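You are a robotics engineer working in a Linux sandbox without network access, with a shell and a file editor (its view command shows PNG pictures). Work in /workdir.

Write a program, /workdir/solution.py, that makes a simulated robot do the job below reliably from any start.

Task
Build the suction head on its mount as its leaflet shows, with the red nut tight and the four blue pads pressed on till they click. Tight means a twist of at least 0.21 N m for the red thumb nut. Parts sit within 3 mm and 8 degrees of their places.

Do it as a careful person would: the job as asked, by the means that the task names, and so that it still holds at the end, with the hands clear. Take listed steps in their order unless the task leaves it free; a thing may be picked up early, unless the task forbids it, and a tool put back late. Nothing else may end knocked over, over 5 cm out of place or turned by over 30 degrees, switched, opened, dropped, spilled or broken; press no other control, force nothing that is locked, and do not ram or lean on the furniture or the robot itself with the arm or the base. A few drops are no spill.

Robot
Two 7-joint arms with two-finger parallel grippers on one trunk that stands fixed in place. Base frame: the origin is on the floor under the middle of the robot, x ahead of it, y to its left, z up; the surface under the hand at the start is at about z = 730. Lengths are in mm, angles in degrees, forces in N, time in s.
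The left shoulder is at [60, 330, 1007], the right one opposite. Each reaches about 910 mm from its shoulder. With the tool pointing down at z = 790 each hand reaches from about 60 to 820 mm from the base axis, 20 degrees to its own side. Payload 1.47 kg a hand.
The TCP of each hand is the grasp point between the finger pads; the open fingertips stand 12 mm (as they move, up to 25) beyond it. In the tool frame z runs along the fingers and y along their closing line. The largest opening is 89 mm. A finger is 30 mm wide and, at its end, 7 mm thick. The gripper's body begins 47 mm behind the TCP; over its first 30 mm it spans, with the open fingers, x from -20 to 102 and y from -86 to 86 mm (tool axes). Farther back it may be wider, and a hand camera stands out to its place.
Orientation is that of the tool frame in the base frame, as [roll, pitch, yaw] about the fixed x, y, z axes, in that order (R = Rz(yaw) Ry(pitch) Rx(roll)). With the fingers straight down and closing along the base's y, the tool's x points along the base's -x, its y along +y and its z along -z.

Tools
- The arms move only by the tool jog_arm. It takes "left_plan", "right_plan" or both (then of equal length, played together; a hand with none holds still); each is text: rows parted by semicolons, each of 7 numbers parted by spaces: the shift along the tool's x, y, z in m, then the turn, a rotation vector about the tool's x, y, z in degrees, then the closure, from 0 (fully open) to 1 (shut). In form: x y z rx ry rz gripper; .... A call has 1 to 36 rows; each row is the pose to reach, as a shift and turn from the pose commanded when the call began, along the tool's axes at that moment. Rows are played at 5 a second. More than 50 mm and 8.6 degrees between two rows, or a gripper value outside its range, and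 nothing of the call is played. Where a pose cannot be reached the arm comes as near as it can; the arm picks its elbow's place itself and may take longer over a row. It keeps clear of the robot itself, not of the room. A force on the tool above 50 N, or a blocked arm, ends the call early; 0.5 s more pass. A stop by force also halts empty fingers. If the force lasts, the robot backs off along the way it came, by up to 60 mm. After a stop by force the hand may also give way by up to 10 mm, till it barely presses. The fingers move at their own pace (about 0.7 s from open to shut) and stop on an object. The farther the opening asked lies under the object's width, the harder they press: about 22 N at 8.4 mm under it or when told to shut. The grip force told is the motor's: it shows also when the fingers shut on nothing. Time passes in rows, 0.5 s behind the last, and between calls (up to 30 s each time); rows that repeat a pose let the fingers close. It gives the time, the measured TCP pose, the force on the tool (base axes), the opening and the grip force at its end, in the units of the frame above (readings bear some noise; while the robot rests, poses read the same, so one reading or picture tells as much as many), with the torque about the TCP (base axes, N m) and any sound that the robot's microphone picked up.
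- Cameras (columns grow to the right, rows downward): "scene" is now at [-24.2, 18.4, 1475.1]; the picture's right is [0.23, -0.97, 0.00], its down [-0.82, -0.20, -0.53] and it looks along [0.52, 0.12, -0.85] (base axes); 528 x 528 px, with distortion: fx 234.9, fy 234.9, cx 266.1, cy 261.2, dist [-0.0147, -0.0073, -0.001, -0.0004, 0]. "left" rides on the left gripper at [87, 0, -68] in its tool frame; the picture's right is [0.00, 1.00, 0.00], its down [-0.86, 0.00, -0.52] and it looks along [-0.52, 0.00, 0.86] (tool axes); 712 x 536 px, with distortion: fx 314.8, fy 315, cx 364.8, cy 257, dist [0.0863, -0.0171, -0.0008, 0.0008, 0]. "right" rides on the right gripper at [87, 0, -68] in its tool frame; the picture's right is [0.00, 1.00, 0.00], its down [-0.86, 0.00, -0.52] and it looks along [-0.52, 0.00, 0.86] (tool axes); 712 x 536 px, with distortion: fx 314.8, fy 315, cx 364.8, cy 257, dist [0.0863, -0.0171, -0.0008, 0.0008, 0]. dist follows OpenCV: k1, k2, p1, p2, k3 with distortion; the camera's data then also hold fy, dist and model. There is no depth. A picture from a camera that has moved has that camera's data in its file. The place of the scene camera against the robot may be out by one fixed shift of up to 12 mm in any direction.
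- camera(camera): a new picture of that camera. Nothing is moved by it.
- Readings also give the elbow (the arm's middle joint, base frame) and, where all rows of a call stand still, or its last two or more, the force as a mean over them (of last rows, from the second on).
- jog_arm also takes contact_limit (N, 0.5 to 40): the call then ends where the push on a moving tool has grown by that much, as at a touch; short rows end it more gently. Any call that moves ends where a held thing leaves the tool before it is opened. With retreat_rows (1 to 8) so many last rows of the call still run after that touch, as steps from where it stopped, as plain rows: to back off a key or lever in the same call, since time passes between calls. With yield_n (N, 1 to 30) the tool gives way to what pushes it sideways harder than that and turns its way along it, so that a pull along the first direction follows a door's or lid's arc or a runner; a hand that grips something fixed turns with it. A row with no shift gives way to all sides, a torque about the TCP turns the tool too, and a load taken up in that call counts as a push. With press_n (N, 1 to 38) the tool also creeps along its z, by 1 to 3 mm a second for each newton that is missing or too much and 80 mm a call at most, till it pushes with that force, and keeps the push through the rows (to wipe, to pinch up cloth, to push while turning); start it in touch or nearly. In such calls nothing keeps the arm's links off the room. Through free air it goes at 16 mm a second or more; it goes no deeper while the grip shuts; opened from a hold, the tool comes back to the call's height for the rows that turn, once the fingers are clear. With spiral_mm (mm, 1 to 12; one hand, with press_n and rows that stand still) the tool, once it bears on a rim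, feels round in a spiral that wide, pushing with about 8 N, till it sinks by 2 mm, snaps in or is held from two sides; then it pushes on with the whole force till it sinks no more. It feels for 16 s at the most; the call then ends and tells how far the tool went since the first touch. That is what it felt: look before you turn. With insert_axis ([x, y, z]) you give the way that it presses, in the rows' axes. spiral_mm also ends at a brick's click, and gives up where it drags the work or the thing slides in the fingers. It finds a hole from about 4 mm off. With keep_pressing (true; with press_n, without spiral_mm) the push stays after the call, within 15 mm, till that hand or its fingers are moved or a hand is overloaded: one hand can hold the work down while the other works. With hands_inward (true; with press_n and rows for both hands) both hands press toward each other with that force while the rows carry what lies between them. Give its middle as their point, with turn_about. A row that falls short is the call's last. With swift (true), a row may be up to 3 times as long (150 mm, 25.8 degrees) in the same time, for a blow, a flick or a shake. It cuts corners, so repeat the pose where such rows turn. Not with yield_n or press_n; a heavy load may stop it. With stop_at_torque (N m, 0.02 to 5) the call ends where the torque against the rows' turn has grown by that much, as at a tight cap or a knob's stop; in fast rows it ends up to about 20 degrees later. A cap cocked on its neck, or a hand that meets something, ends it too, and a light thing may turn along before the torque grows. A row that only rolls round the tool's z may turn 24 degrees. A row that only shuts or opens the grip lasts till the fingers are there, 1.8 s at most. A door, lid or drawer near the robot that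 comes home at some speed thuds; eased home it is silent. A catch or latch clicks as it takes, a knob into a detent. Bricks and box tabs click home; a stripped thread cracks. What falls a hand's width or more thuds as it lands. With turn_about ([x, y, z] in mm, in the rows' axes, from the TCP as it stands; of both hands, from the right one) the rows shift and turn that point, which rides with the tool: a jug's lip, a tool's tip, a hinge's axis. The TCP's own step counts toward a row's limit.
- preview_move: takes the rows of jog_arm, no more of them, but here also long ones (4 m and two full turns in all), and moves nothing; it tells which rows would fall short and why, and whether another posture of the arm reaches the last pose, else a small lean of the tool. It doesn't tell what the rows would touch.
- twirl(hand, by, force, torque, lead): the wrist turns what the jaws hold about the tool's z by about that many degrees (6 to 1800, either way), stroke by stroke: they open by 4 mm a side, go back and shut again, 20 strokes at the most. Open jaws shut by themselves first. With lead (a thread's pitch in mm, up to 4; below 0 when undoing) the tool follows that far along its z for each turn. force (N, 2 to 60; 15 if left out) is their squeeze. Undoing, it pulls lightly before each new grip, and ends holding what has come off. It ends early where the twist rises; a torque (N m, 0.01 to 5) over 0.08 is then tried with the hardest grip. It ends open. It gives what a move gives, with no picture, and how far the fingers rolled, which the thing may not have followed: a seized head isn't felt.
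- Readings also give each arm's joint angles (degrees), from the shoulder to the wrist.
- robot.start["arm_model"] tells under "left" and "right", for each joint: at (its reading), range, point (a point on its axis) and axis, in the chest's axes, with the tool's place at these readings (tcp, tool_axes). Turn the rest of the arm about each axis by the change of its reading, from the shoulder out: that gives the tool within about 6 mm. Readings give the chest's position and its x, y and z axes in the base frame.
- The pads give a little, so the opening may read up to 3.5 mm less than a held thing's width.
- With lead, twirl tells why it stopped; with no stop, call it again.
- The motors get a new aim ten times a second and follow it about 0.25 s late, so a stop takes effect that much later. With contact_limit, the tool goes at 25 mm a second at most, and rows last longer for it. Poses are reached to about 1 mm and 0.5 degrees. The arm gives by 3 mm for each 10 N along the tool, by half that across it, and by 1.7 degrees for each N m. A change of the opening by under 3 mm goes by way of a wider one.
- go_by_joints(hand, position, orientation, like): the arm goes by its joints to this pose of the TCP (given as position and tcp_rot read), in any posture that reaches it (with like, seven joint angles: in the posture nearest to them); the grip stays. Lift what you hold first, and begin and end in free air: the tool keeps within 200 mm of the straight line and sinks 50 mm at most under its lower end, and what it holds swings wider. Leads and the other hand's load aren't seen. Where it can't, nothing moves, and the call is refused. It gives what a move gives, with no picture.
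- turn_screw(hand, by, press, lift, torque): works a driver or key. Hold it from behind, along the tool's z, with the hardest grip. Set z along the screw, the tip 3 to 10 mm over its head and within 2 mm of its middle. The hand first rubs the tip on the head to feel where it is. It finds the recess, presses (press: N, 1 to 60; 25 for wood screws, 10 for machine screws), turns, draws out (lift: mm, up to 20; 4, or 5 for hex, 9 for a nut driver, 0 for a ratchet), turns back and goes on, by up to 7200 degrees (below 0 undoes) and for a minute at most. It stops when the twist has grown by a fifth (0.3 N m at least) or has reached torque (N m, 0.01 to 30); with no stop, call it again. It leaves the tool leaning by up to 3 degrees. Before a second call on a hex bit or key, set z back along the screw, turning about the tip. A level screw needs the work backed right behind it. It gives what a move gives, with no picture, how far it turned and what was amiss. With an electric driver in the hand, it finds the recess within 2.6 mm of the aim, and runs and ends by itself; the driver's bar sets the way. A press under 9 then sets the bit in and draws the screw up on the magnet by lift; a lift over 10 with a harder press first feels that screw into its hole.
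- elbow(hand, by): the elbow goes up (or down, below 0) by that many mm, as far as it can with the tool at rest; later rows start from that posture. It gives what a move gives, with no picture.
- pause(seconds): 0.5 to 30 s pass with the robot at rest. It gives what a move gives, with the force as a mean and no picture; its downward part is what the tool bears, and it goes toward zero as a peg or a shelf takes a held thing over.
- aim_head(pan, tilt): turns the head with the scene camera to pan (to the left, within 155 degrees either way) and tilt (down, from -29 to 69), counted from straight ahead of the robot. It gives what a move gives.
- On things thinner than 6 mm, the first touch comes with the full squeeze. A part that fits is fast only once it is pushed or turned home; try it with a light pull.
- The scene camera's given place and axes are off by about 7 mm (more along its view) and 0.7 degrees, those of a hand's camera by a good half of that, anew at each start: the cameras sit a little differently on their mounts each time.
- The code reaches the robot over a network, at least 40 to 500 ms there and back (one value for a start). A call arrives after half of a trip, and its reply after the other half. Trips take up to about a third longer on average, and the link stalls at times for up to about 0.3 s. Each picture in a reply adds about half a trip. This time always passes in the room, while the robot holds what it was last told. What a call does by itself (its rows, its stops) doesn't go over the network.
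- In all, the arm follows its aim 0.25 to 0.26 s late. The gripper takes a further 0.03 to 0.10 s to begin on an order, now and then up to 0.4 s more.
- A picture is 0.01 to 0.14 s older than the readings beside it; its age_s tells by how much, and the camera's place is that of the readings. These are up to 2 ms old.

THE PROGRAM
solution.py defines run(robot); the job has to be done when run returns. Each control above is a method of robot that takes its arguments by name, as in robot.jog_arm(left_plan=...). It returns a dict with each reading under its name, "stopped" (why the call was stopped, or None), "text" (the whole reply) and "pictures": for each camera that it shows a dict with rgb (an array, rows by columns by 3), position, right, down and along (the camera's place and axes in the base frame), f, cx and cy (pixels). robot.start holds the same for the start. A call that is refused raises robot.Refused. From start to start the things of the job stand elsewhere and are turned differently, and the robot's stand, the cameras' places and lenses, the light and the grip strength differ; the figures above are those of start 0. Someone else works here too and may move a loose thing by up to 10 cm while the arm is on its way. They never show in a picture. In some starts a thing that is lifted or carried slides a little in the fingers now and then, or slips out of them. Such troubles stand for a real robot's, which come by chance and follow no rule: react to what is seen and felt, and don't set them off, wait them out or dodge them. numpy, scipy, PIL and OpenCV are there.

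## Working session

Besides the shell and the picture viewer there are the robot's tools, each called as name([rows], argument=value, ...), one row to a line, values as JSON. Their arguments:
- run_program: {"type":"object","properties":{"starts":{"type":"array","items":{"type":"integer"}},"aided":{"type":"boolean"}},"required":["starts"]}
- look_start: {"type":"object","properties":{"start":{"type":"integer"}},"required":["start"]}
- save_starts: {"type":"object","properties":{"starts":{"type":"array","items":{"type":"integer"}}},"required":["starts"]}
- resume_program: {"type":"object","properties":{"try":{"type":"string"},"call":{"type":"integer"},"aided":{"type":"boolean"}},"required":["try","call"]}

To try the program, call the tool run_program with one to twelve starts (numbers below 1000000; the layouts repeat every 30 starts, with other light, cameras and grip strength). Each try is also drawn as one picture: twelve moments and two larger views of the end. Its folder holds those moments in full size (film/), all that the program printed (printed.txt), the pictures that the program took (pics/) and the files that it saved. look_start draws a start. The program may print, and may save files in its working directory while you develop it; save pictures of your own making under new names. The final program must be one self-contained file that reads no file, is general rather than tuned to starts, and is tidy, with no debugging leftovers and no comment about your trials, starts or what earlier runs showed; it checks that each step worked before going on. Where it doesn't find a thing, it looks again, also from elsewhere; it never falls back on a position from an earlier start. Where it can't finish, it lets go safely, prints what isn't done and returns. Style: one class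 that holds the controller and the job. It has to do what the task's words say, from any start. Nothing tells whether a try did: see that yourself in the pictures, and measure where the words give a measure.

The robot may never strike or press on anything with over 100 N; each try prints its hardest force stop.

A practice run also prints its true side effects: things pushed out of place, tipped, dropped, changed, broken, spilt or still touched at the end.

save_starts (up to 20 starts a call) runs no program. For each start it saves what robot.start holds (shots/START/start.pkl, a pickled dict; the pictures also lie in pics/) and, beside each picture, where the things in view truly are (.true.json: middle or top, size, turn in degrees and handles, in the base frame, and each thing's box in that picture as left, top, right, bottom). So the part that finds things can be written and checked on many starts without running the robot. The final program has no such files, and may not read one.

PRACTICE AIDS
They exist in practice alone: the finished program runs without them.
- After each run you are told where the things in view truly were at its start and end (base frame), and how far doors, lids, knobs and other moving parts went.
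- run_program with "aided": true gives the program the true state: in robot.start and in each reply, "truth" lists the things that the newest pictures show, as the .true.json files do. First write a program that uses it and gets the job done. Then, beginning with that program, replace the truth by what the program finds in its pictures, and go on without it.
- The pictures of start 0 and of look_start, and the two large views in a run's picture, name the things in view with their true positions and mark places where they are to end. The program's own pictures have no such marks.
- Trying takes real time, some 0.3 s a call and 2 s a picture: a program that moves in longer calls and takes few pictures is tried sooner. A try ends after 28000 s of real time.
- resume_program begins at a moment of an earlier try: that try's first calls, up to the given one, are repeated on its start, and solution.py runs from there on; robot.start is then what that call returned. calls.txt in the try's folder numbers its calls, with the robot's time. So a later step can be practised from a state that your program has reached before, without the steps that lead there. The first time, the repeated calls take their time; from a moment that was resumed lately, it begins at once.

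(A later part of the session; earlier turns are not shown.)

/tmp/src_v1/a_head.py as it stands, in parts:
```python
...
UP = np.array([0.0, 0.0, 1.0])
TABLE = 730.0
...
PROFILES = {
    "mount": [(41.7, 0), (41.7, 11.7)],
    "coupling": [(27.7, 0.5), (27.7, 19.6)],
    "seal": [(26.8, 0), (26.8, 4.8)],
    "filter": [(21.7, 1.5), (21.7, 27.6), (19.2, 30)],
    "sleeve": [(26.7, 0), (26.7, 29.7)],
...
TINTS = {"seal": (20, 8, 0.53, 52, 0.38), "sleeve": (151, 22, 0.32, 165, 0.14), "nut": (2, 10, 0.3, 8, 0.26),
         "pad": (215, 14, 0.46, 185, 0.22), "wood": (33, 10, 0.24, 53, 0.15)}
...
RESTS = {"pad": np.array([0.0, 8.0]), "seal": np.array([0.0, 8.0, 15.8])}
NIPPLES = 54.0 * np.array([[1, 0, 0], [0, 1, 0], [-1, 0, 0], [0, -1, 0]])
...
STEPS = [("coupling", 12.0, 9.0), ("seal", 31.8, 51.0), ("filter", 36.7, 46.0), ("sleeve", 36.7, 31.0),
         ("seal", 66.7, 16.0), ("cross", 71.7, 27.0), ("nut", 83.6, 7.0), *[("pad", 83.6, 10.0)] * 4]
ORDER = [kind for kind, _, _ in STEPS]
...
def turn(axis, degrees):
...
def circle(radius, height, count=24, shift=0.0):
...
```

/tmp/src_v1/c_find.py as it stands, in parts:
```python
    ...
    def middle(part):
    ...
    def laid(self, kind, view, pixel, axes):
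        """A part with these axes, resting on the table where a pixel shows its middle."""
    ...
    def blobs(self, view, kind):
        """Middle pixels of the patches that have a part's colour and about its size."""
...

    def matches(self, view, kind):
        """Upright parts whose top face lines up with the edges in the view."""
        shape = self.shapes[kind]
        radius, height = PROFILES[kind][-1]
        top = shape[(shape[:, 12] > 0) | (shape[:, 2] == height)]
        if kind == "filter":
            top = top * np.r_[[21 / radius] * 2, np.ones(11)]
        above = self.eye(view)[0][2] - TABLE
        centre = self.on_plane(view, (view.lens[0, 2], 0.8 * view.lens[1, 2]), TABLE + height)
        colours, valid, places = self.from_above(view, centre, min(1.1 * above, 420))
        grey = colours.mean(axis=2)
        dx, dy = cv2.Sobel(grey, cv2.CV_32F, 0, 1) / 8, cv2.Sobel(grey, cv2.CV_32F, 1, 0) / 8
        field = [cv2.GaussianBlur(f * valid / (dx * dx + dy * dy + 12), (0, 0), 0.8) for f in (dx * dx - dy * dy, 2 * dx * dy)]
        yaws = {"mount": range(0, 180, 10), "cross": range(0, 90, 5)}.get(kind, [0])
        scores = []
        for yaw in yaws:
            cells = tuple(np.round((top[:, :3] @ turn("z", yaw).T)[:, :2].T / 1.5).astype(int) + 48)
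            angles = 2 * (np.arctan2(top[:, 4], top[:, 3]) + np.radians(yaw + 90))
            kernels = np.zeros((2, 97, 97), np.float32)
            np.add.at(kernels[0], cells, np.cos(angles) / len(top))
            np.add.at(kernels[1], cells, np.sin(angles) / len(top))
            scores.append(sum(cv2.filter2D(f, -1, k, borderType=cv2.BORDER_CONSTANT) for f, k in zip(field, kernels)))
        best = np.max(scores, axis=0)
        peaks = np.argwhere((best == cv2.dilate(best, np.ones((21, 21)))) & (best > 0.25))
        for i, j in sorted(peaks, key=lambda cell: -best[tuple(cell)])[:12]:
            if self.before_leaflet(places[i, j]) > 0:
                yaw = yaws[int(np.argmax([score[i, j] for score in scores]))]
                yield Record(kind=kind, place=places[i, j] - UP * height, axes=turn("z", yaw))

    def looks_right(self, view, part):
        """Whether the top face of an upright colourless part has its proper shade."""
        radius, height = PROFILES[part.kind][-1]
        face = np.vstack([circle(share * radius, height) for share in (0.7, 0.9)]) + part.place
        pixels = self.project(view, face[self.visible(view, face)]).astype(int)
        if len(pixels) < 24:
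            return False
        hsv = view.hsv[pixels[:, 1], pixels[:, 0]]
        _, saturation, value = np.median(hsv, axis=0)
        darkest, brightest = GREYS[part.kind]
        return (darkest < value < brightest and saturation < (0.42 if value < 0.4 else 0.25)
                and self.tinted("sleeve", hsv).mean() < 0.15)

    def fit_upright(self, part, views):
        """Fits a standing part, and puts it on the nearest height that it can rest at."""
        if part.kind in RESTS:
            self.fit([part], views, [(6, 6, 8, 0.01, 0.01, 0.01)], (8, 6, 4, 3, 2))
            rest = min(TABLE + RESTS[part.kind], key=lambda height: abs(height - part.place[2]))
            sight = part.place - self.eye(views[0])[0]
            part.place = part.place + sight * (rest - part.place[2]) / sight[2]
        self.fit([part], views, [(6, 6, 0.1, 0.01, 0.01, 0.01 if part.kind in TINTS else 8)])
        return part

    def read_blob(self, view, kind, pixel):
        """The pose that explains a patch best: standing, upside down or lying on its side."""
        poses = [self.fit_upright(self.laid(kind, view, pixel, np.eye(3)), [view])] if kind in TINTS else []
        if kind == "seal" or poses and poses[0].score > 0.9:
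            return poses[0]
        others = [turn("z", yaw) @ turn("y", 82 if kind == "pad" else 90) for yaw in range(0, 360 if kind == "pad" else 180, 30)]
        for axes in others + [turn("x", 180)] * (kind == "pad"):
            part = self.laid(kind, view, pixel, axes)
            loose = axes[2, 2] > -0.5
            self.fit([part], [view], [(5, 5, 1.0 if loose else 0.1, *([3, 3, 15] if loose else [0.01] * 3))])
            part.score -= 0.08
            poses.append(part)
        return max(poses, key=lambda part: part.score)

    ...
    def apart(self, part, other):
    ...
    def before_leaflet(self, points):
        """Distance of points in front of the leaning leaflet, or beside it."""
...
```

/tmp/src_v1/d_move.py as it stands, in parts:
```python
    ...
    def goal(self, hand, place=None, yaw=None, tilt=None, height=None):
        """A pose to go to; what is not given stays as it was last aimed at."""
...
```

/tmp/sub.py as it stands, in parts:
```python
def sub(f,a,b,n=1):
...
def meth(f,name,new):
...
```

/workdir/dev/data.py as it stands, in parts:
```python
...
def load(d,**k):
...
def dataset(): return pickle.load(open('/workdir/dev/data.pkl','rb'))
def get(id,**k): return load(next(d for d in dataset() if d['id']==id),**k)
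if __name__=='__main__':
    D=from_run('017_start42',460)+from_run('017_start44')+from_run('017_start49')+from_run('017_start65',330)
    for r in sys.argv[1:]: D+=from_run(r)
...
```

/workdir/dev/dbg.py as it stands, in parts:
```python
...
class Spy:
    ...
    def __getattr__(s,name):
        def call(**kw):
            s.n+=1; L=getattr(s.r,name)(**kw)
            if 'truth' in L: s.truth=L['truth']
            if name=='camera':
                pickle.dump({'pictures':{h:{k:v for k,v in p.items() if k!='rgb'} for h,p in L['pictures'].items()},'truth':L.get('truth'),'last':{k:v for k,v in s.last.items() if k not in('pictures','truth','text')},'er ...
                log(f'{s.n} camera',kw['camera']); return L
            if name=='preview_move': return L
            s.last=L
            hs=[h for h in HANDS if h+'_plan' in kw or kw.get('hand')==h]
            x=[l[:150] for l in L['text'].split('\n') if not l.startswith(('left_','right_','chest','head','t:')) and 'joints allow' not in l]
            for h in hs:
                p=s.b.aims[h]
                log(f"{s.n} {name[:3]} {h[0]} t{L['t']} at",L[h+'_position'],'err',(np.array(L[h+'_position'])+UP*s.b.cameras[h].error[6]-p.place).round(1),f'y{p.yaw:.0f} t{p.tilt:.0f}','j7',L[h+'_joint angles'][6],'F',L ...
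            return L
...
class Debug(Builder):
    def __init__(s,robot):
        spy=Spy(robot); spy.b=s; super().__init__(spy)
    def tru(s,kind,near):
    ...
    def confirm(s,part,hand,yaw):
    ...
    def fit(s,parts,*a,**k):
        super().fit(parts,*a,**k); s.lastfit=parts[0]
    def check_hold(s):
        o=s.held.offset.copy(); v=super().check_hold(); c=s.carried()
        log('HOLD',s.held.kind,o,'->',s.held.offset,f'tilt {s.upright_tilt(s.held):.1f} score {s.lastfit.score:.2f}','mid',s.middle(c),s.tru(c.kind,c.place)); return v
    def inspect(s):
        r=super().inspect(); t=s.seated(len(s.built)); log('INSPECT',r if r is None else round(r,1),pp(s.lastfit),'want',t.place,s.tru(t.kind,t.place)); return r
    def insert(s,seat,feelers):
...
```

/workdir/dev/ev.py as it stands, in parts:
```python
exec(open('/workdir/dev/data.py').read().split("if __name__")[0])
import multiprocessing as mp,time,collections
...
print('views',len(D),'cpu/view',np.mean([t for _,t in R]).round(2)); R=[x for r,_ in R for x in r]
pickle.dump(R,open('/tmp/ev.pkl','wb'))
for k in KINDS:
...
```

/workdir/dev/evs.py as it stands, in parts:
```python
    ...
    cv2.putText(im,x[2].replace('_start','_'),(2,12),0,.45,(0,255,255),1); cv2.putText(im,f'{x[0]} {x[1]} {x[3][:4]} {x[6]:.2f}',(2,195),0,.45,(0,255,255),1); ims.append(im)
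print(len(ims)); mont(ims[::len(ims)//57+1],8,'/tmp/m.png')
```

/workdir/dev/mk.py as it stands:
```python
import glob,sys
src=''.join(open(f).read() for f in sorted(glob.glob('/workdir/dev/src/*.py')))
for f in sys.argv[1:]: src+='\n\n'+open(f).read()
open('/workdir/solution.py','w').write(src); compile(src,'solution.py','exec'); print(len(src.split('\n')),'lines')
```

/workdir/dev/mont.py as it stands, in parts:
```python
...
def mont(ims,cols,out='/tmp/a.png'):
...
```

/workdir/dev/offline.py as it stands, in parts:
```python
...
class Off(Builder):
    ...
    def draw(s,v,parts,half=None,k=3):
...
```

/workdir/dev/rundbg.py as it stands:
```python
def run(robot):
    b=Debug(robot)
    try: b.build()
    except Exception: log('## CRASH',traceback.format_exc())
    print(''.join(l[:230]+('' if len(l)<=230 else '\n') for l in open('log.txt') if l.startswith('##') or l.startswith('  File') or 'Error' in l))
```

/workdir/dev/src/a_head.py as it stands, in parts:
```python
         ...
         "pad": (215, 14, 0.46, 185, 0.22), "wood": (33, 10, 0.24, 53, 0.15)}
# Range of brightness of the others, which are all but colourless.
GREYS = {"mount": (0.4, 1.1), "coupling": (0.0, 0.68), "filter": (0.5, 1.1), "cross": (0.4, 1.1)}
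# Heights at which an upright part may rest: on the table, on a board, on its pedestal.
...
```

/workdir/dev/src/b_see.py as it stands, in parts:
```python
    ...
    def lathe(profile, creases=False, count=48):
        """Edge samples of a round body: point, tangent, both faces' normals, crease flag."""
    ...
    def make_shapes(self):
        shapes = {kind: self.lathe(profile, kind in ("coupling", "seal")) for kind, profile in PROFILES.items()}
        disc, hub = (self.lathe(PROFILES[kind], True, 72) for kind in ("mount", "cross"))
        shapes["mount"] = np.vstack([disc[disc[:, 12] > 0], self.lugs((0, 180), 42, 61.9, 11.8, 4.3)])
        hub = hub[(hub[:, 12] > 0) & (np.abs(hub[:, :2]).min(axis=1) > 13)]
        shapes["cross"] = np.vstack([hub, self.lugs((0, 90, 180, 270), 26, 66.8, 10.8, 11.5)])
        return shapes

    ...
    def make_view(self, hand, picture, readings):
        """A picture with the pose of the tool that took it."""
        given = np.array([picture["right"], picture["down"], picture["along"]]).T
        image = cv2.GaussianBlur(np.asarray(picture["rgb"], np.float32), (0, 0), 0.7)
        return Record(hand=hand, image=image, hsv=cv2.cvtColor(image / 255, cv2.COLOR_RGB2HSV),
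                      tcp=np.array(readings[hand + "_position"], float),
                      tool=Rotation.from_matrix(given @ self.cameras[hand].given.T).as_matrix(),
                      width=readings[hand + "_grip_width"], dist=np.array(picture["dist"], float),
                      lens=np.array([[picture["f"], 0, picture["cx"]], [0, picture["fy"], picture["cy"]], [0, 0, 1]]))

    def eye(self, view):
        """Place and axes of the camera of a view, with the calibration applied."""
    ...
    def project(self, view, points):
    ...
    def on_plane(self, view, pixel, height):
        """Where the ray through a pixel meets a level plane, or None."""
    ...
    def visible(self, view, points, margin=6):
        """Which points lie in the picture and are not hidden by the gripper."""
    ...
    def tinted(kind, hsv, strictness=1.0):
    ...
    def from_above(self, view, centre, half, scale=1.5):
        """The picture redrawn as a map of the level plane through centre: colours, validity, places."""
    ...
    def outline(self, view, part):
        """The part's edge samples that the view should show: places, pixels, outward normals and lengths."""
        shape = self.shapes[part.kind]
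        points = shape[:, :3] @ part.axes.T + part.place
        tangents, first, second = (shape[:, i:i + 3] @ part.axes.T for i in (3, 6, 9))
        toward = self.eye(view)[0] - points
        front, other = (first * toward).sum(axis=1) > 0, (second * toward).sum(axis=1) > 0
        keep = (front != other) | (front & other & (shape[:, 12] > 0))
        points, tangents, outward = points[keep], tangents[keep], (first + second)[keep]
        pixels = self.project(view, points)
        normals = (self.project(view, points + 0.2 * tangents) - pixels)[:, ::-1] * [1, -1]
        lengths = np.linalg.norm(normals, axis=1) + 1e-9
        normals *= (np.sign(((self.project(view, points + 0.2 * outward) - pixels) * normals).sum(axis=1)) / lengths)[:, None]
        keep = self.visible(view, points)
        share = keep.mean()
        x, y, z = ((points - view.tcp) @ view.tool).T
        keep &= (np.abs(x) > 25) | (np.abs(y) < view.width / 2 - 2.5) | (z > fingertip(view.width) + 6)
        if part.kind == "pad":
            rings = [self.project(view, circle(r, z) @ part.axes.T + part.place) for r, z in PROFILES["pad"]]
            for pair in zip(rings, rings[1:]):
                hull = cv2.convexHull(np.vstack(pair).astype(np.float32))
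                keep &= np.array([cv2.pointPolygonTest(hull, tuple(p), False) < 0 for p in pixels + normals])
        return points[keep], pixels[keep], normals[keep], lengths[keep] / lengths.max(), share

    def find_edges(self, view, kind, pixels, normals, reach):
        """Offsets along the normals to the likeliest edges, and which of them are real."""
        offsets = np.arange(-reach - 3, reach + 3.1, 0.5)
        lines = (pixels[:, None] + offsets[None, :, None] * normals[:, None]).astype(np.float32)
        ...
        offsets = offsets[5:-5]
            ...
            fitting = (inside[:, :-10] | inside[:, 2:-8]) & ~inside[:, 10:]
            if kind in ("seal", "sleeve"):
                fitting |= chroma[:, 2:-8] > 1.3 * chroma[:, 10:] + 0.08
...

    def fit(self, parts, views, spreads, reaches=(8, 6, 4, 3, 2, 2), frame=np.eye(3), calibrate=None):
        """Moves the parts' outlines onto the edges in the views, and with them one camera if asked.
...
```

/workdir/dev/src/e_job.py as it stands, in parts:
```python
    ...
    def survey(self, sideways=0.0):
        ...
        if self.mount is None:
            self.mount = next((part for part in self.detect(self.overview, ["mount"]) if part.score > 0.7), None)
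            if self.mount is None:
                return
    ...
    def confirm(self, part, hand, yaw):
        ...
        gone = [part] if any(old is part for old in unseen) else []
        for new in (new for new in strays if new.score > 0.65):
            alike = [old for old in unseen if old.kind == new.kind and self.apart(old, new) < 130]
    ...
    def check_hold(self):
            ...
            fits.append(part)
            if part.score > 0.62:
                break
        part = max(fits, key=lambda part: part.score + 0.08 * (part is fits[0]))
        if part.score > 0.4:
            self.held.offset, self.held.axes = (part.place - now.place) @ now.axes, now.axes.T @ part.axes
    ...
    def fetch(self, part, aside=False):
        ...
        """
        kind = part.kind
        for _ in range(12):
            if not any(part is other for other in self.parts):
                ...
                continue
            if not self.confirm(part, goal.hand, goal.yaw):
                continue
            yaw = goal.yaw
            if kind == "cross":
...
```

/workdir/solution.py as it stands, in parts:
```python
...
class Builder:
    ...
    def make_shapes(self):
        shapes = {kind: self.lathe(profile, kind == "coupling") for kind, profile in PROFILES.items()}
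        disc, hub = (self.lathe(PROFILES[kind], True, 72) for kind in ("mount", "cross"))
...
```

```bash
cd /workdir; cat > /tmp/e.py <<'E'
exec(open('/tmp/sub.py').read())
sub(H,'''# Range of brightness of the others, which are all but colourless.
GREYS = {"mount": (0.4, 1.1), "coupling": (0.0, 0.68), "filter": (0.5, 1.1), "cross": (0.4, 1.1)}''','''# The others are all but colourless: their range of brightness, against that of the whole picture.
GREYS = {"mount": (0.8, 9.0), "coupling": (0.0, 1.35), "filter": (0.95, 9.0), "cross": (0.8, 9.0)}''')
sub(B,'''        return Record(hand=hand, image=image, hsv=cv2.cvtColor(image / 255, cv2.COLOR_RGB2HSV),
''','''        hsv = cv2.cvtColor(image / 255, cv2.COLOR_RGB2HSV)
        return Record(hand=hand, image=image, hsv=hsv, level=np.median(hsv[..., 2]),
''')
sub(B,'if kind in ("seal", "sleeve"):','if kind == "seal":')
meth(C,'blobs','''    def blobs(self, view, kind, known):
        """Middle pixels of the patches that have a part's colour and about its size, but for the known parts."""
        if kind in TINTS:
            mask = self.tinted(kind, view.hsv).astype(np.uint8)
        else:
            mask = np.uint8((view.hsv[..., 1] < 0.2) & (view.hsv[..., 2] > 1.3 * view.level))
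        for part in known:
            body = np.vstack([circle(radius + 1.5, height) for radius, height in PROFILES[kind]]) @ part.axes.T + part.place
            cv2.fillConvexPoly(mask, cv2.convexHull(self.project(view, body).round().astype(np.int32)), 0)
        mask = cv2.morphologyEx(mask, cv2.MORPH_OPEN, np.ones((3, 3)))
        for contour in cv2.findContours(mask, cv2.RETR_EXTERNAL, cv2.CHAIN_APPROX_SIMPLE)[0]:
            moments = cv2.moments(cv2.convexHull(contour))
            if moments["m00"] < 80:
                continue
            pixel = (moments["m10"] / moments["m00"], moments["m01"] / moments["m00"])
            spot = self.on_plane(view, pixel, TABLE + 15)
            if spot is not None and self.before_leaflet(spot) > 0:
                place, axes = self.eye(view)
                radius = max(r for r, _ in PROFILES[kind]) * view.lens[0, 0] / ((spot - place) @ axes[:, 2])
                if 0.5 < moments["m00"] / (np.pi * radius ** 2) < 2.6:
                    yield pixel
''')
meth(C,'matches','''    def matches(self, view, kind):
        """Upright parts whose top face lines up with the edges in the view."""
        shape = self.shapes[kind]
        radius, height = PROFILES[kind][-1]
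        top = shape[(shape[:, 12] > 0) | (shape[:, 2] == height)]
        if kind == "filter":
            top = top * np.r_[[21 / radius] * 2, np.ones(11)]
        above, rest = self.eye(view)[0][2] - TABLE, TABLE + 12 * (kind == "seal")
        centre = self.on_plane(view, (view.lens[0, 2], 0.8 * view.lens[1, 2]), rest + height)
        colours, valid, places = self.from_above(view, centre, min(1.1 * above, 420))
        dx, dy = cv2.Sobel(colours, cv2.CV_32F, 0, 1) / 8, cv2.Sobel(colours, cv2.CV_32F, 1, 0) / 8
        xx, yy, xy = (cv2.transform(product, np.full((1, 3), 1 / 3)) for product in (dx * dx, dy * dy, dx * dy))
        field = [cv2.GaussianBlur(f * valid / (xx + yy + 12), (0, 0), 0.8) for f in (xx - yy, 2 * xy)]
        yaws = {"mount": range(0, 180, 10), "cross": range(0, 90, 5)}.get(kind, [0])
        scores = []
        for yaw in yaws:
            cells = tuple(np.round((top[:, :3] @ turn("z", yaw).T)[:, :2].T / 1.5).astype(int) + 48)
            angles = 2 * (np.arctan2(top[:, 4], top[:, 3]) + np.radians(yaw + 90))
            kernels = np.zeros((2, 97, 97), np.float32)
            np.add.at(kernels[0], cells, np.cos(angles) / len(top))
            np.add.at(kernels[1], cells, np.sin(angles) / len(top))
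            scores.append(sum(cv2.filter2D(f, -1, k, borderType=cv2.BORDER_CONSTANT) for f, k in zip(field, kernels)))
        best = np.max(scores, axis=0)
        peaks = np.argwhere((best == cv2.dilate(best, np.ones((21, 21)))) & (best > 0.25) & (self.before_leaflet(places) > 0))
        for i, j in sorted(peaks, key=lambda cell: -best[tuple(cell)])[:40 if kind in TINTS else 12]:
            yaw = yaws[int(np.argmax([score[i, j] for score in scores]))]
            yield Record(kind=kind, place=places[i, j] - UP * height, axes=turn("z", yaw))
''')
meth(C,'looks_right','''    def looks_right(self, view, part):
        """Whether the top face of an upright part has its proper colour."""
        radius, height = PROFILES[part.kind][-1]
        face = np.vstack([circle(share * radius, height) for share in (0.7, 0.9)]) + part.place
        pixels = self.project(view, face[self.visible(view, face)]).astype(int)
        if len(pixels) < 24:
            return False
        hsv = view.hsv[pixels[:, 1], pixels[:, 0]]
        if part.kind in TINTS:
            return self.tinted(part.kind, hsv).mean() > 0.3
        _, saturation, value = np.median(hsv, axis=0)
        darkest, brightest = np.array(GREYS[part.kind]) * min(view.level, 0.52)
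        return (darkest < value < brightest and saturation < (0.42 if value < 0.4 else 0.25)
                and self.tinted("sleeve", hsv).mean() < 0.15)
''')
meth(C,'fit_upright','''    def fit_upright(self, guess, view):
        """A standing part fitted to the view, on the nearest height that it can rest at."""
        kind, fits = guess.kind, []
        sight = guess.place - self.eye(view)[0]
        for deeper in (0.0, 5.0, 10.0) if kind == "coupling" else (0.0,):
            part = Record(kind=kind, place=guess.place - sight * [1, 1, 0] * deeper / sight[2], axes=guess.axes)
            if kind in RESTS:
                self.fit([part], [view], [(12, 12, 20 if kind == "seal" else 8, 0.01, 0.01, 0.01)], (8, 6, 4, 3, 2))
                rest = min(TABLE + RESTS[kind], key=lambda height: abs(height - part.place[2]))
                part.place = part.place + sight * (rest - part.place[2]) / sight[2]
            self.fit([part], [view], [(6, 6, 0.1, 0.01, 0.01, 8 if kind in ("mount", "cross") else 0.01)])
            fits.append(part)
        return max(fits, key=lambda part: part.score)
''')
sub(C,'self.fit_upright(self.laid(kind, view, pixel, np.eye(3)), [view])','self.fit_upright(self.laid(kind, view, pixel, np.eye(3)), view)')
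meth(C,'detect','''    def search(self, view, kind):
        """The parts of a kind that a view may show, standing or not."""
        listed = [part for part in self.parts if part.kind == kind and part.axes[2, 2] > 0.99]
        guesses = [guess for guess in [*listed, *self.matches(view, kind)] if self.looks_right(view, guess)]
        seen = [self.fit_upright(guess, view) for guess in guesses]
        if kind in TINTS or kind == "filter" and not any(part.score > 0.6 for part in seen):
            tried = []
            for sure in (0.92, 0.65):
                known = [part for part in seen if part.score > sure] + [part for part in self.built if part.kind == kind]
                pixels = [pixel for pixel in self.blobs(view, kind, known) if pixel not in tried]
                seen += [self.read_blob(view, kind, pixel) for pixel in pixels]
                tried += pixels
        return seen

    def detect(self, views, kinds):
        """The loose parts of these kinds that the views show, best first."""
        found = []
        for view in views:
            for kind in kinds:
                built = [self.project(view, self.middle(part)[None]) for part in self.built if part.kind == kind]
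                for part in self.search(view, kind):
                    pixel = self.project(view, self.middle(part)[None])
                    if part.score > 0.6 and part.shown > 0.7 and all(np.linalg.norm(pixel - other) > 20 for other in built):
                        found.append(part)
        found.sort(key=lambda part: -part.score * part.shown)
        return [part for i, part in enumerate(found) if all(self.apart(part, other) > 22 for other in found[:i])]
''')
sub(C,'poses and poses[0].score > 0.9:','poses and poses[0].score > 0.92:')
E
python3 /tmp/e.py; grep -n '\.view\b' dev/src/* | head; export OMP_NUM_THREADS=1 OPENBLAS_NUM_THREADS=1; time python3 dev/ev.py all
```

```text
views 509 cpu/view 0.98
coupling {'ok': 232, 'false': 2} err [0.7 1.7 6.2] score [0.7  0.86 0.93] false [0.65, 0.6]
seal {'ok': 372, 'miss': 5} err [0.7 6.8 7.9] score [0.67 0.73 0.89] false []
filter {'ok': 201, 'miss': 1} err [0.5 1.  1.7] score [0.78 0.83 0.96] false []
sleeve {'ok': 224, 'miss': 9} err [0.3 0.7 1.1] score [0.68 0.76 0.9 ] false []
cross {'ok': 157, 'false': 1} err [0.5 1.  1.3] score [0.85 0.94 1.  ] false [0.74]
nut {'ok': 218, 'pose': 5, 'false': 1, 'miss': 1} err [0.6 1.2 2.3] score [0.64 0.83 0.94] false [0.79]
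pad {'ok': 1126, 'miss': 1, 'false': 3, 'pose': 1} err [0.6 1.3 2.2] score [0.78 0.89 0.98] false [0.66, 0.63, 0.62]
real	4m21.587s
user	8m24.130s
sys	0m10.043s
```

```bash
cd /workdir; cat > dev/evd.py <<'E'
exec(open('/workdir/dev/data.py').read().split("if __name__")[0])
R=pickle.load(open('/tmp/ev.pkl','rb')); D={d['id']:d for d in dataset()}; ims=[]
SP=eval(sys.argv[2]) if len(sys.argv)>2 else {}
L=[x for x in R if eval(sys.argv[1])]; print(len(L))
for x in L[::len(L)//31+1]:
    o,v=load(D[x[2]],**SP); k=x[1]
    F=[f for f in o.detect([v],[k]) if np.linalg.norm((o.middle(f)-x[4])[:2])<25]
    t=min((p for p in v.things if p.kind==k),key=lambda p:np.linalg.norm(p.centre-x[4]),default=None)
    if t: o.fit([t],[v],[(6,6,.1,.01,.01,.01)])
    p=F[0] if F else t
    im=cv2.resize(o.draw(v,[p],70 if k=='cross' else 50,4),(260,260)); cv2.putText(im,f"{x[2].replace('_start','_')} {x[3][:4]} {x[0]}",(5,15),0,.5,(0,255,255),1); cv2.putText(im,f"s{p.score:.2f} z{p.place[2]:.0f} t{t.score if t else 0:.2f} e{x[5]:.1f}",(5,255),0,.5,(0,255,255),1); ims.append(im)
mont(ims,6,'/tmp/m.png')
E
python3 dev/evd.py "x[0]!='ok' and x[1]!='sleeve' or x[5]>3 and x[0]=='ok' and (x[1]!='seal' or hash(x[5])%3==0)"
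```

```text
32
```

View /tmp/m.png

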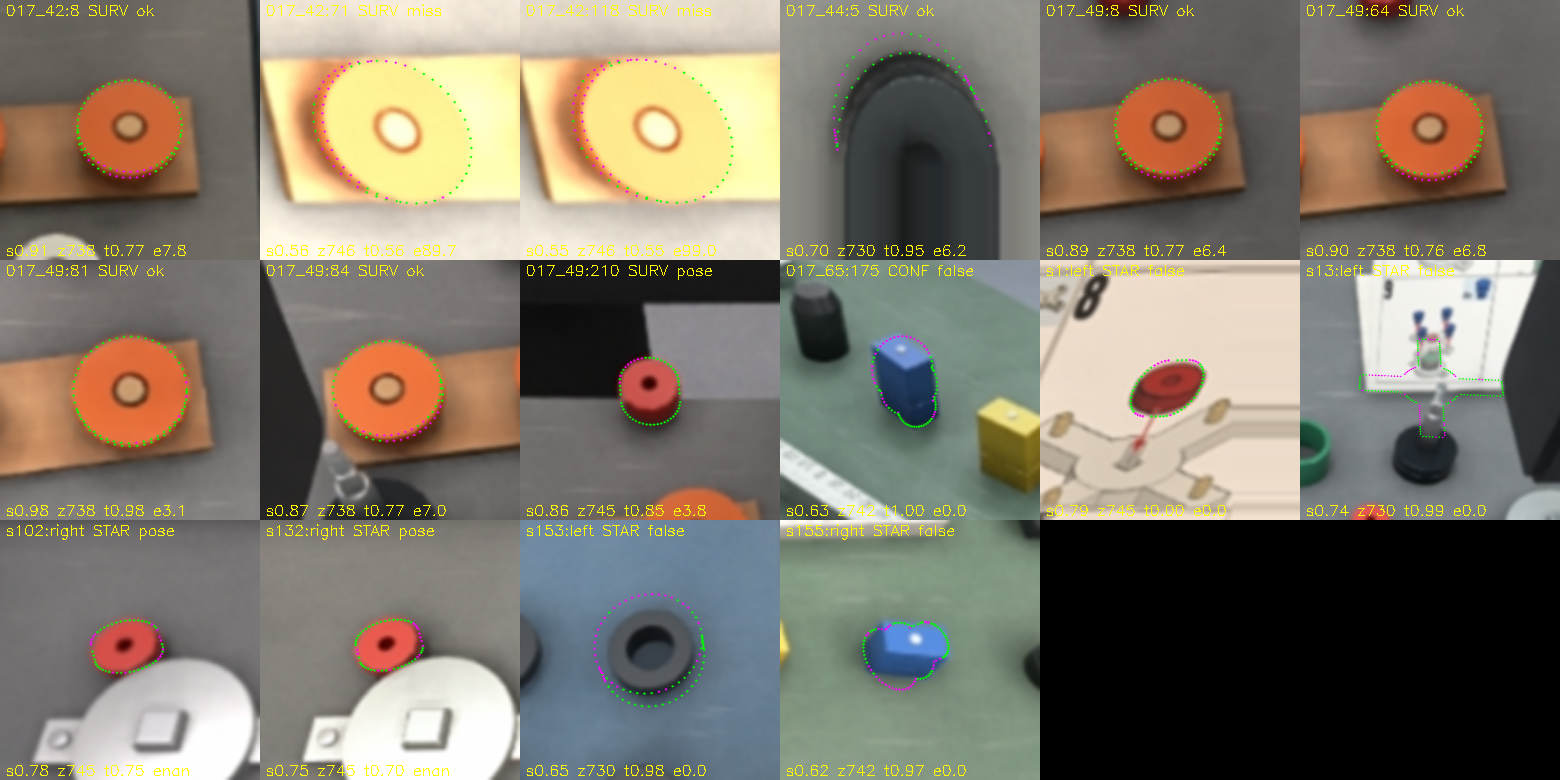

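```bash
cd /workdir; cat > /tmp/e.py <<'E'
exec(open('/tmp/sub.py').read())
sub(I,'''        disc, hub =''','''        shapes["seal"] = np.vstack([shapes["seal"][:-48:3], shapes["seal"][-48:]])      # its lower rim is faint
        disc, hub =''')
sub(C,'part.score -= 0.08','part.score -= 0.12')
sub(C,'''                built = [self.project(view, self.middle(part)[None]) for part in self.built if part.kind == kind]
''','''                built = [self.project(view, self.middle(part)[None]) for part in self.built if part.kind == kind]
                least = 0.7 if kind in ("mount", "coupling", "cross", "pad") else 0.6
''')
sub(C,'if part.score > 0.6 and part.shown > 0.7 and','if part.score > least and part.shown > 0.7 and')
E
grep -n 'disc, hub' dev/src/*; sed -i 's/sub(I,/sub(B if "disc, hub" in open(B).read() else I,/' /tmp/e.py; python3 /tmp/e.py; cat > /tmp/a.py <<'E'
exec(open('/workdir/dev/data.py').read().split("if __name__")[0])
import collections
Z=collections.defaultdict(list)
def probe(o,v,kind,place,yaw):
    fits=[]
    for above in (0,8):
        p=part(kind,place+UP*above,yaw); o.fit([p],[v],[(1,1,4,.01,.01,3 if kind=='cross' else .01)]); fits.append(p)
    p=max(fits,key=lambda p:p.score); return f'{p.score:.2f}/{p.place[2]-place[2]:.1f}/{np.linalg.norm((p.place-place)[:2]):.1f}'
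for d in dataset():
    if d['tag']=='INSPECT':
        o,v=load(d); M=d['mount']*[1,1,0]+UP*730
        n=max([i for i,(k,h,_) in enumerate(STEPS[:7]) if any(b.kind==k and abs(b.foot-730-h)<3 for b in o.built)],default=-1); pads=[b for b in o.built if b.kind=='pad']
        if not pads: Z['here',ORDER[n],n].append(probe(o,v,ORDER[n],M+UP*STEPS[n][1],0))
        if n<6: Z['absent',ORDER[n+1],n+1].append(probe(o,v,ORDER[n+1],M+UP*STEPS[n+1][1],0))
        else:
            for q in NIPPLES:
                here=any(np.linalg.norm((b.place-M-q)[:2])<5 for b in pads); Z['here' if here else 'absent','pad',7].append(probe(o,v,'pad',M+q+UP*83.6,0))
    if d['tag']=='HOLD':
        o,v=load(d); p=[p for p in v.things if p.state=='held' and p.tilt<8]
        if p: p=p[0]; a=p.place.copy(); o.fit([p],[v],[(3,3,3,2,2,2 if p.kind=='cross' else .01)],(16,12,8,6,4,3,2,2)); Z['hold',p.kind,0].append(f'{p.score:.2f}/{np.linalg.norm(p.place-a):.1f}')
for k in sorted(Z): print(k,*Z[k])
E
python3 /tmp/a.py
```

```text
dev/src/b_see.py:34:        disc, hub = (self.lathe(PROFILES[kind], True, 72) for kind in ("mount", "cross"))
('absent', 'cross', 5) 0.13/-2.5/0.7 0.09/-1.0/0.1 0.12/-4.8/0.7 0.12/-0.9/0.4
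('absent', 'filter', 2) 0.08/5.8/0.2 0.06/-0.1/0.3 0.06/1.5/0.2 0.07/5.7/0.6
('absent', 'nut', 6) 0.00/0.0/0.0 0.00/0.0/0.0 0.00/0.0/0.0 0.00/0.0/0.0
('absent', 'pad', 7) 0.00/0.0/0.0 0.00/0.0/0.0 0.00/0.0/0.0 0.00/0.0/0.0 0.00/0.0/0.0 0.00/0.0/0.0 0.00/0.0/0.0 0.00/0.0/0.0 0.00/0.0/0.0 0.00/0.0/0.0 0.00/0.0/0.0 0.00/0.0/0.0 0.00/0.0/0.0 0.00/0.0/0.0 0.00/0.0/0.0 0.00/0.0/0.0 0.00/0.0/0.0 0.00/0.0/0.0 0.00/0.0/0.0 0.00/0.0/0.0 0.00/0.0/0.0 0.00/0.0/0.0 0.00/0.0/0.0 0.00/0.0/0.0 0.00/0.0/0.0 0.00/0.0/0.0 0.00/0.0/0.0 0.08/9.7/0.2 0.00/0.0/0.0 0.00/0.0/0.0 0.00/0.0/0.0 0.00/0.0/0.0 0.00/0.0/0.0 0.00/0.0/0.0 0.00/0.0/0.0 0.00/0.0/0.0 0.00/0.0/0.0 0.00/0.0/0.0 0.00/0.0/0.0
('absent', 'seal', 1) 0.00/0.0/0.0 0.00/0.0/0.0 0.00/0.0/0.0 0.00/0.0/0.0
('absent', 'seal', 4) 0.00/0.0/0.0 0.00/0.0/0.0 0.00/0.0/0.0 0.00/0.0/0.0
('absent', 'sleeve', 3) 0.00/0.0/0.0 0.00/0.0/0.0 0.00/0.0/0.0 0.00/0.0/0.0
('here', 'coupling', 0) 0.97/-0.5/0.3 0.97/-0.6/0.7 0.98/-0.8/0.7 0.98/-0.3/0.5
('here', 'cross', 5) 0.96/0.5/1.2 1.00/0.2/0.4 1.00/-0.6/0.2 0.99/-0.6/0.9
('here', 'filter', 2) 0.88/0.6/0.2 0.87/0.4/0.8 0.83/0.6/0.9 0.88/0.5/0.4
('here', 'nut', 6) 1.00/-1.7/0.5 0.96/-0.2/0.4 0.98/-0.3/0.3 0.97/0.4/0.1
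('here', 'pad', 7) 0.98/-0.8/0.4 0.96/-1.6/0.9 1.00/0.8/0.5 0.97/-0.1/0.9 0.95/-1.7/1.2 0.93/0.4/1.2 0.96/0.9/1.1 0.95/0.2/1.5 1.00/0.2/0.5 0.92/1.0/0.6 1.00/1.3/1.3 0.98/0.6/0.8 0.98/0.3/0.9 0.99/-0.2/0.8 0.99/0.9/0.4 0.97/0.6/0.8 0.99/0.4/0.8 0.92/-0.4/0.6 0.99/0.4/0.9 0.95/-0.5/0.6 0.95/-1.1/0.1 0.96/0.4/0.7 0.98/0.5/0.7 0.94/-0.4/0.5 0.93/-0.6/0.3
('here', 'seal', 1) 0.83/1.4/1.8 0.89/2.2/1.8 0.84/0.8/1.7 0.86/1.8/1.4
('here', 'seal', 4) 0.84/1.1/1.1 0.90/0.7/0.5 0.94/1.1/1.1 0.86/0.6/1.3
('here', 'sleeve', 3) 0.59/1.0/0.5 0.62/1.3/0.1 0.62/1.0/0.1 0.63/0.9/1.4
('hold', 'coupling', 0) 0.80/1.9
('hold', 'cross', 0) 0.88/0.8 0.96/0.6 0.95/0.7 0.93/0.7
('hold', 'filter', 0) 0.87/0.6 0.87/0.4 0.85/0.8 0.83/0.5
('hold', 'nut', 0) 0.96/2.6 0.99/2.6 0.98/1.0 1.00/1.6 0.97/0.7
('hold', 'pad', 0) 0.85/2.2 0.95/2.2 1.00/0.6 0.92/0.9 0.93/0.5 0.82/0.4 0.92/0.5 0.91/1.0 0.84/0.8 0.91/1.0 0.86/0.9 0.92/0.6
('hold', 'seal', 0) 0.85/2.3 0.84/2.5 0.85/2.4 0.86/2.5 0.83/1.5 0.83/2.3 0.83/2.0 0.80/2.3
('hold', 'sleeve', 0) 0.80/0.3 0.82/0.2 0.69/0.8 0.58/0.7
```

```bash
cd /workdir; cat > /tmp/a.py <<'E'
exec(open('/workdir/dev/data.py').read().split("if __name__")[0])
ims=[]
for d in dataset():
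    if d['tag'] in('HOLD','INSPECT','CONFIRM'):
        o,v=load(d); P=[p for p in v.things if p.kind=='seal' and (p.state=='held' if d['tag']=='HOLD' else np.linalg.norm((p.place-v.tcp)[:2])<8 and p.foot>=max([b.foot for b in o.built if d['tag']=='INSPECT'],default=0))]
        if not P or not d['id'].startswith(('017_start44','017_start65','017_start42')): continue
        p=P[0]; a=p.place.copy(); o.fit([p],[v],[(3,3,3,2,2,.01) if d['tag']=='HOLD' else (3,3,4,.01,.01,.01)],(16,12,8,6,4,3,2,2)[0 if d['tag']=='HOLD' else 2:])
        h=100 if d['tag']=='HOLD' else 65
        im=cv2.resize(o.draw(v,[p],h,3),(390,390)); cv2.putText(im,f"{d['id'][9:]} {p.score:.2f} {((p.place-a)@v.tool).round(1)}",(5,20),0,.6,(0,255,255),2); ims.append(im)
mont(ims[:16],4,'/tmp/m.png')
E
python3 /tmp/a.py
```

```text
(no output)
```

View /tmp/m.png

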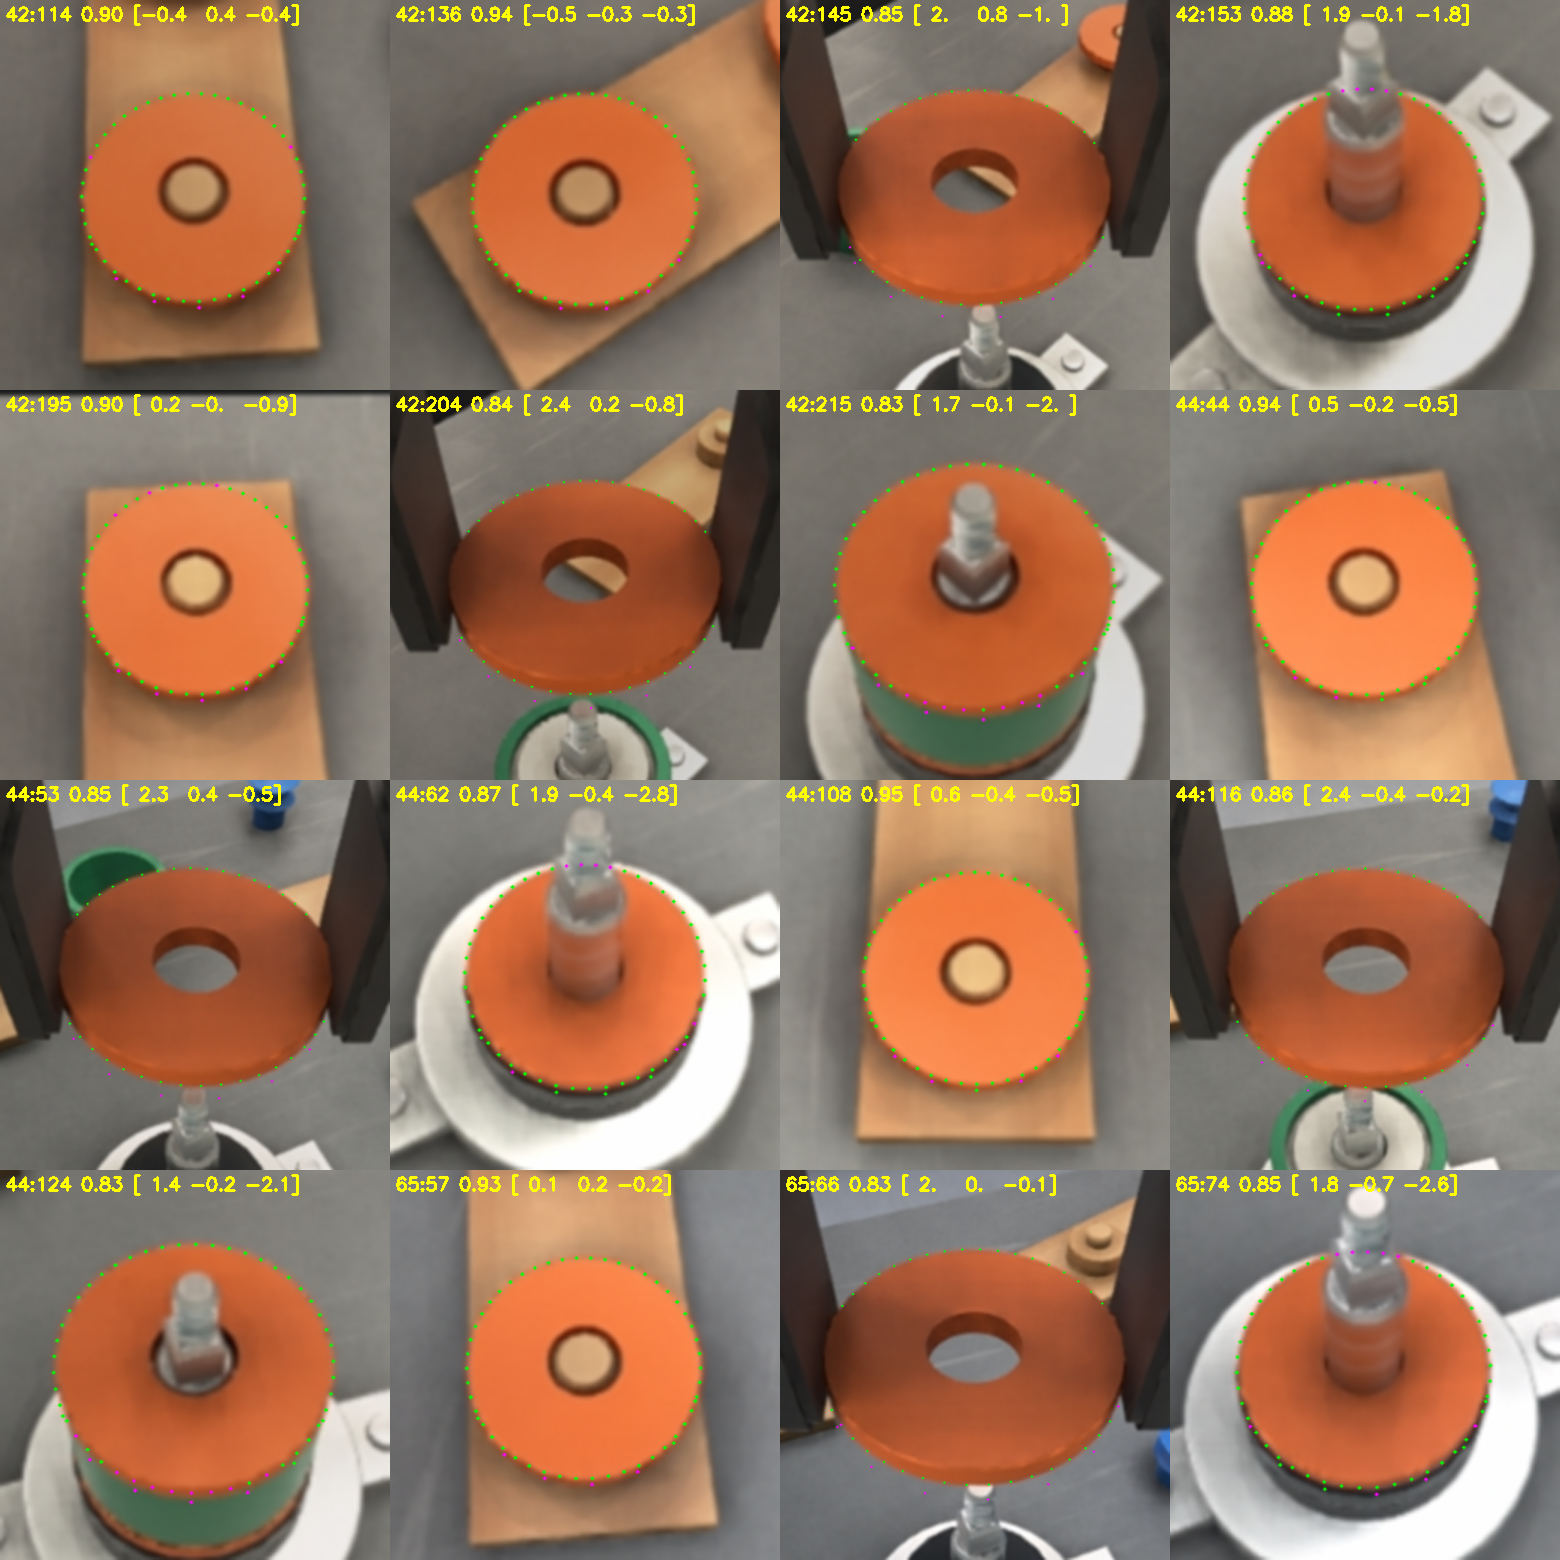

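```bash
cd /workdir; cat > /tmp/e.py <<'E'
exec(open('/tmp/sub.py').read())
sub(B,'''        shapes["seal"] = np.vstack([shapes["seal"][:-48:3], shapes["seal"][-48:]])      # its lower rim is faint
''','''        shapes["low seal"] = self.lathe(PROFILES["seal"], True)[-48:]       # near the bench its side is lost in the shadow
''')
sub(B,'kind in ("coupling", "seal"))','kind == "coupling")')
sub(B,'''        shape = self.shapes[part.kind]
        points = shape''','''        shape = self.shapes["low seal" if part.kind == "seal" and part.place[2] < TABLE + 24 else part.kind]
        points = shape''')
sub(J,'if new.score > 0.65):','if new.score > 0.75):')
sub(J,'if part.score > 0.62:','if part.score > 0.75:')
sub(J,'if part.score > 0.4:','if part.score > 0.5:')
sub(J,'''            self.mount = next((part for part in self.detect(self.overview, ["mount"]) if part.score > 0.7), None)
''','''            self.mount = next(iter(self.detect(self.overview, ["mount"])), None)
''')
sub(J,'''        kind = part.kind
        for _ in range(12):''','''        kind, doubted = part.kind, None
        for _ in range(12):''')
sub(J,'''            if not self.confirm(part, goal.hand, goal.yaw):
                continue
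''','''            # A part that the close look misses is still taken if a new survey shows it at the same place.
            if not self.confirm(part, goal.hand, goal.yaw) and (doubted is None or doubted is part or self.apart(part, doubted) > 6):
                doubted = part
                continue
''')
s=open('/workdir/dev/dbg.py').read()
s=s.replace("""            s.n+=1; L=""","""            if s.last['t']>1900: raise RuntimeError('too long')
            s.n+=1; L=""")
s=s.replace("'cams':{h","'mem':{k:getattr(s.b,k) for k in ('parts','built','mount','leaflet','held','mounts','boards')},'cams':{h")
s=s.replace("super().fit(parts,*a,**k); s.lastfit=parts[0]","super().fit(parts,*a,**k); s.lastfit=max([parts[0]]+([s.lastfit] if s.lastfit else []),key=lambda p:p.score)")
s=s.replace("spy=Spy(robot); spy.b=s;","s.lastfit=None; spy=Spy(robot); spy.b=s;")
s=s.replace("o=s.held.offset.copy(); v=","s.lastfit=None; o=s.held.offset.copy(); v=").replace("r=super().inspect();","s.lastfit=None; r=super().inspect();")
open('/workdir/dev/dbg.py','w').write(s)
E
python3 /tmp/e.py; export OMP_NUM_THREADS=1 OPENBLAS_NUM_THREADS=1; python3 dev/ev.py seal,nut; python3 dev/ev.py all "dict(gain=1.6)" 5;  python3 dev/ev.py all "dict(gain=0.55,blur=0.8)" 5
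```

```text
views 509 cpu/view 0.15
seal {'ok': 351, 'miss': 4} err [0.6 1.2 1.7] score [0.63 0.82 0.99] false []
nut {'ok': 222, 'false': 1, 'miss': 1, 'pose': 1} err [0.6 1.2 2.3] score [0.64 0.82 0.94] false [0.75]
views 102 cpu/view 0.92
coupling {'ok': 39, 'miss': 1, 'false': 3} err [0.8 1.4 1.7] score [0.71 0.91 0.95] false [0.77, 0.74, 0.72]
seal {'ok': 40, 'miss': 18, 'false': 1} err [0.9 2.  2.5] score [0.61 0.62 0.77] false [0.68]
filter {'ok': 38, 'pose': 1, 'miss': 1} err [0.4 1.1 1.2] score [0.7  0.84 0.99] false []
sleeve {'ok': 40, 'miss': 1} err [0.4 0.8 1.1] score [0.67 0.76 0.88] false []
cross {'miss': 5, 'ok': 24} err [0.7 0.7 0.7] score [0.85 0.91 0.99] false []
nut {'miss': 6, 'ok': 42} err [0.8 1.2 1.3] score [0.77 0.86 0.96] false []
pad {'miss': 33, 'ok': 154, 'pose': 6} err [0.7 5.  5.8] score [0.78 0.89 0.97] false []
views 102 cpu/view 0.95
coupling {'ok': 40, 'miss': 1} err [0.8 1.4 1.9] score [0.76 0.79 0.86] false []
seal {'ok': 59, 'miss': 5} err [0.6 1.1 1.3] score [0.66 0.76 0.95] false []
filter {'ok': 44} err [0.5 0.8 0.9] score [0.7  0.73 0.89] false []
sleeve {'ok': 42} err [0.3 0.8 1. ] score [0.62 0.67 0.8 ] false []
cross {'ok': 28, 'miss': 1} err [0.8 1.3 1.3] score [0.88 0.92 0.99] false []
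nut {'miss': 2, 'ok': 45} err [0.6 1.1 1.1] score [0.66 0.76 0.93] false []
pad {'miss': 33, 'ok': 161} err [0.5 1.1 1.3] score [0.8  0.86 0.97] false []
```

```bash
cd /workdir; python3 -c "
import pickle,collections
R=pickle.load(open('/tmp/ev.pkl','rb'))
print(collections.Counter((x[2].split(':')[0],x[1]) for x in R if x[0]=='miss'))"; python3 dev/mk.py dev/dbg.py dev/rundbg.py
```

```text
Counter({('017_start42', 'pad'): 28, ('017_start65', 'pad'): 3, ('017_start42', 'nut'): 2, ('017_start42', 'seal'): 1, ('017_start44', 'seal'): 1, ('017_start44', 'pad'): 1, ('017_start49', 'seal'): 1, ('017_start65', 'seal'): 1, ('s20', 'cross'): 1, ('s23', 'coupling'): 1, ('s113', 'seal'): 1, ('s140', 'pad'): 1})
1232 lines
```

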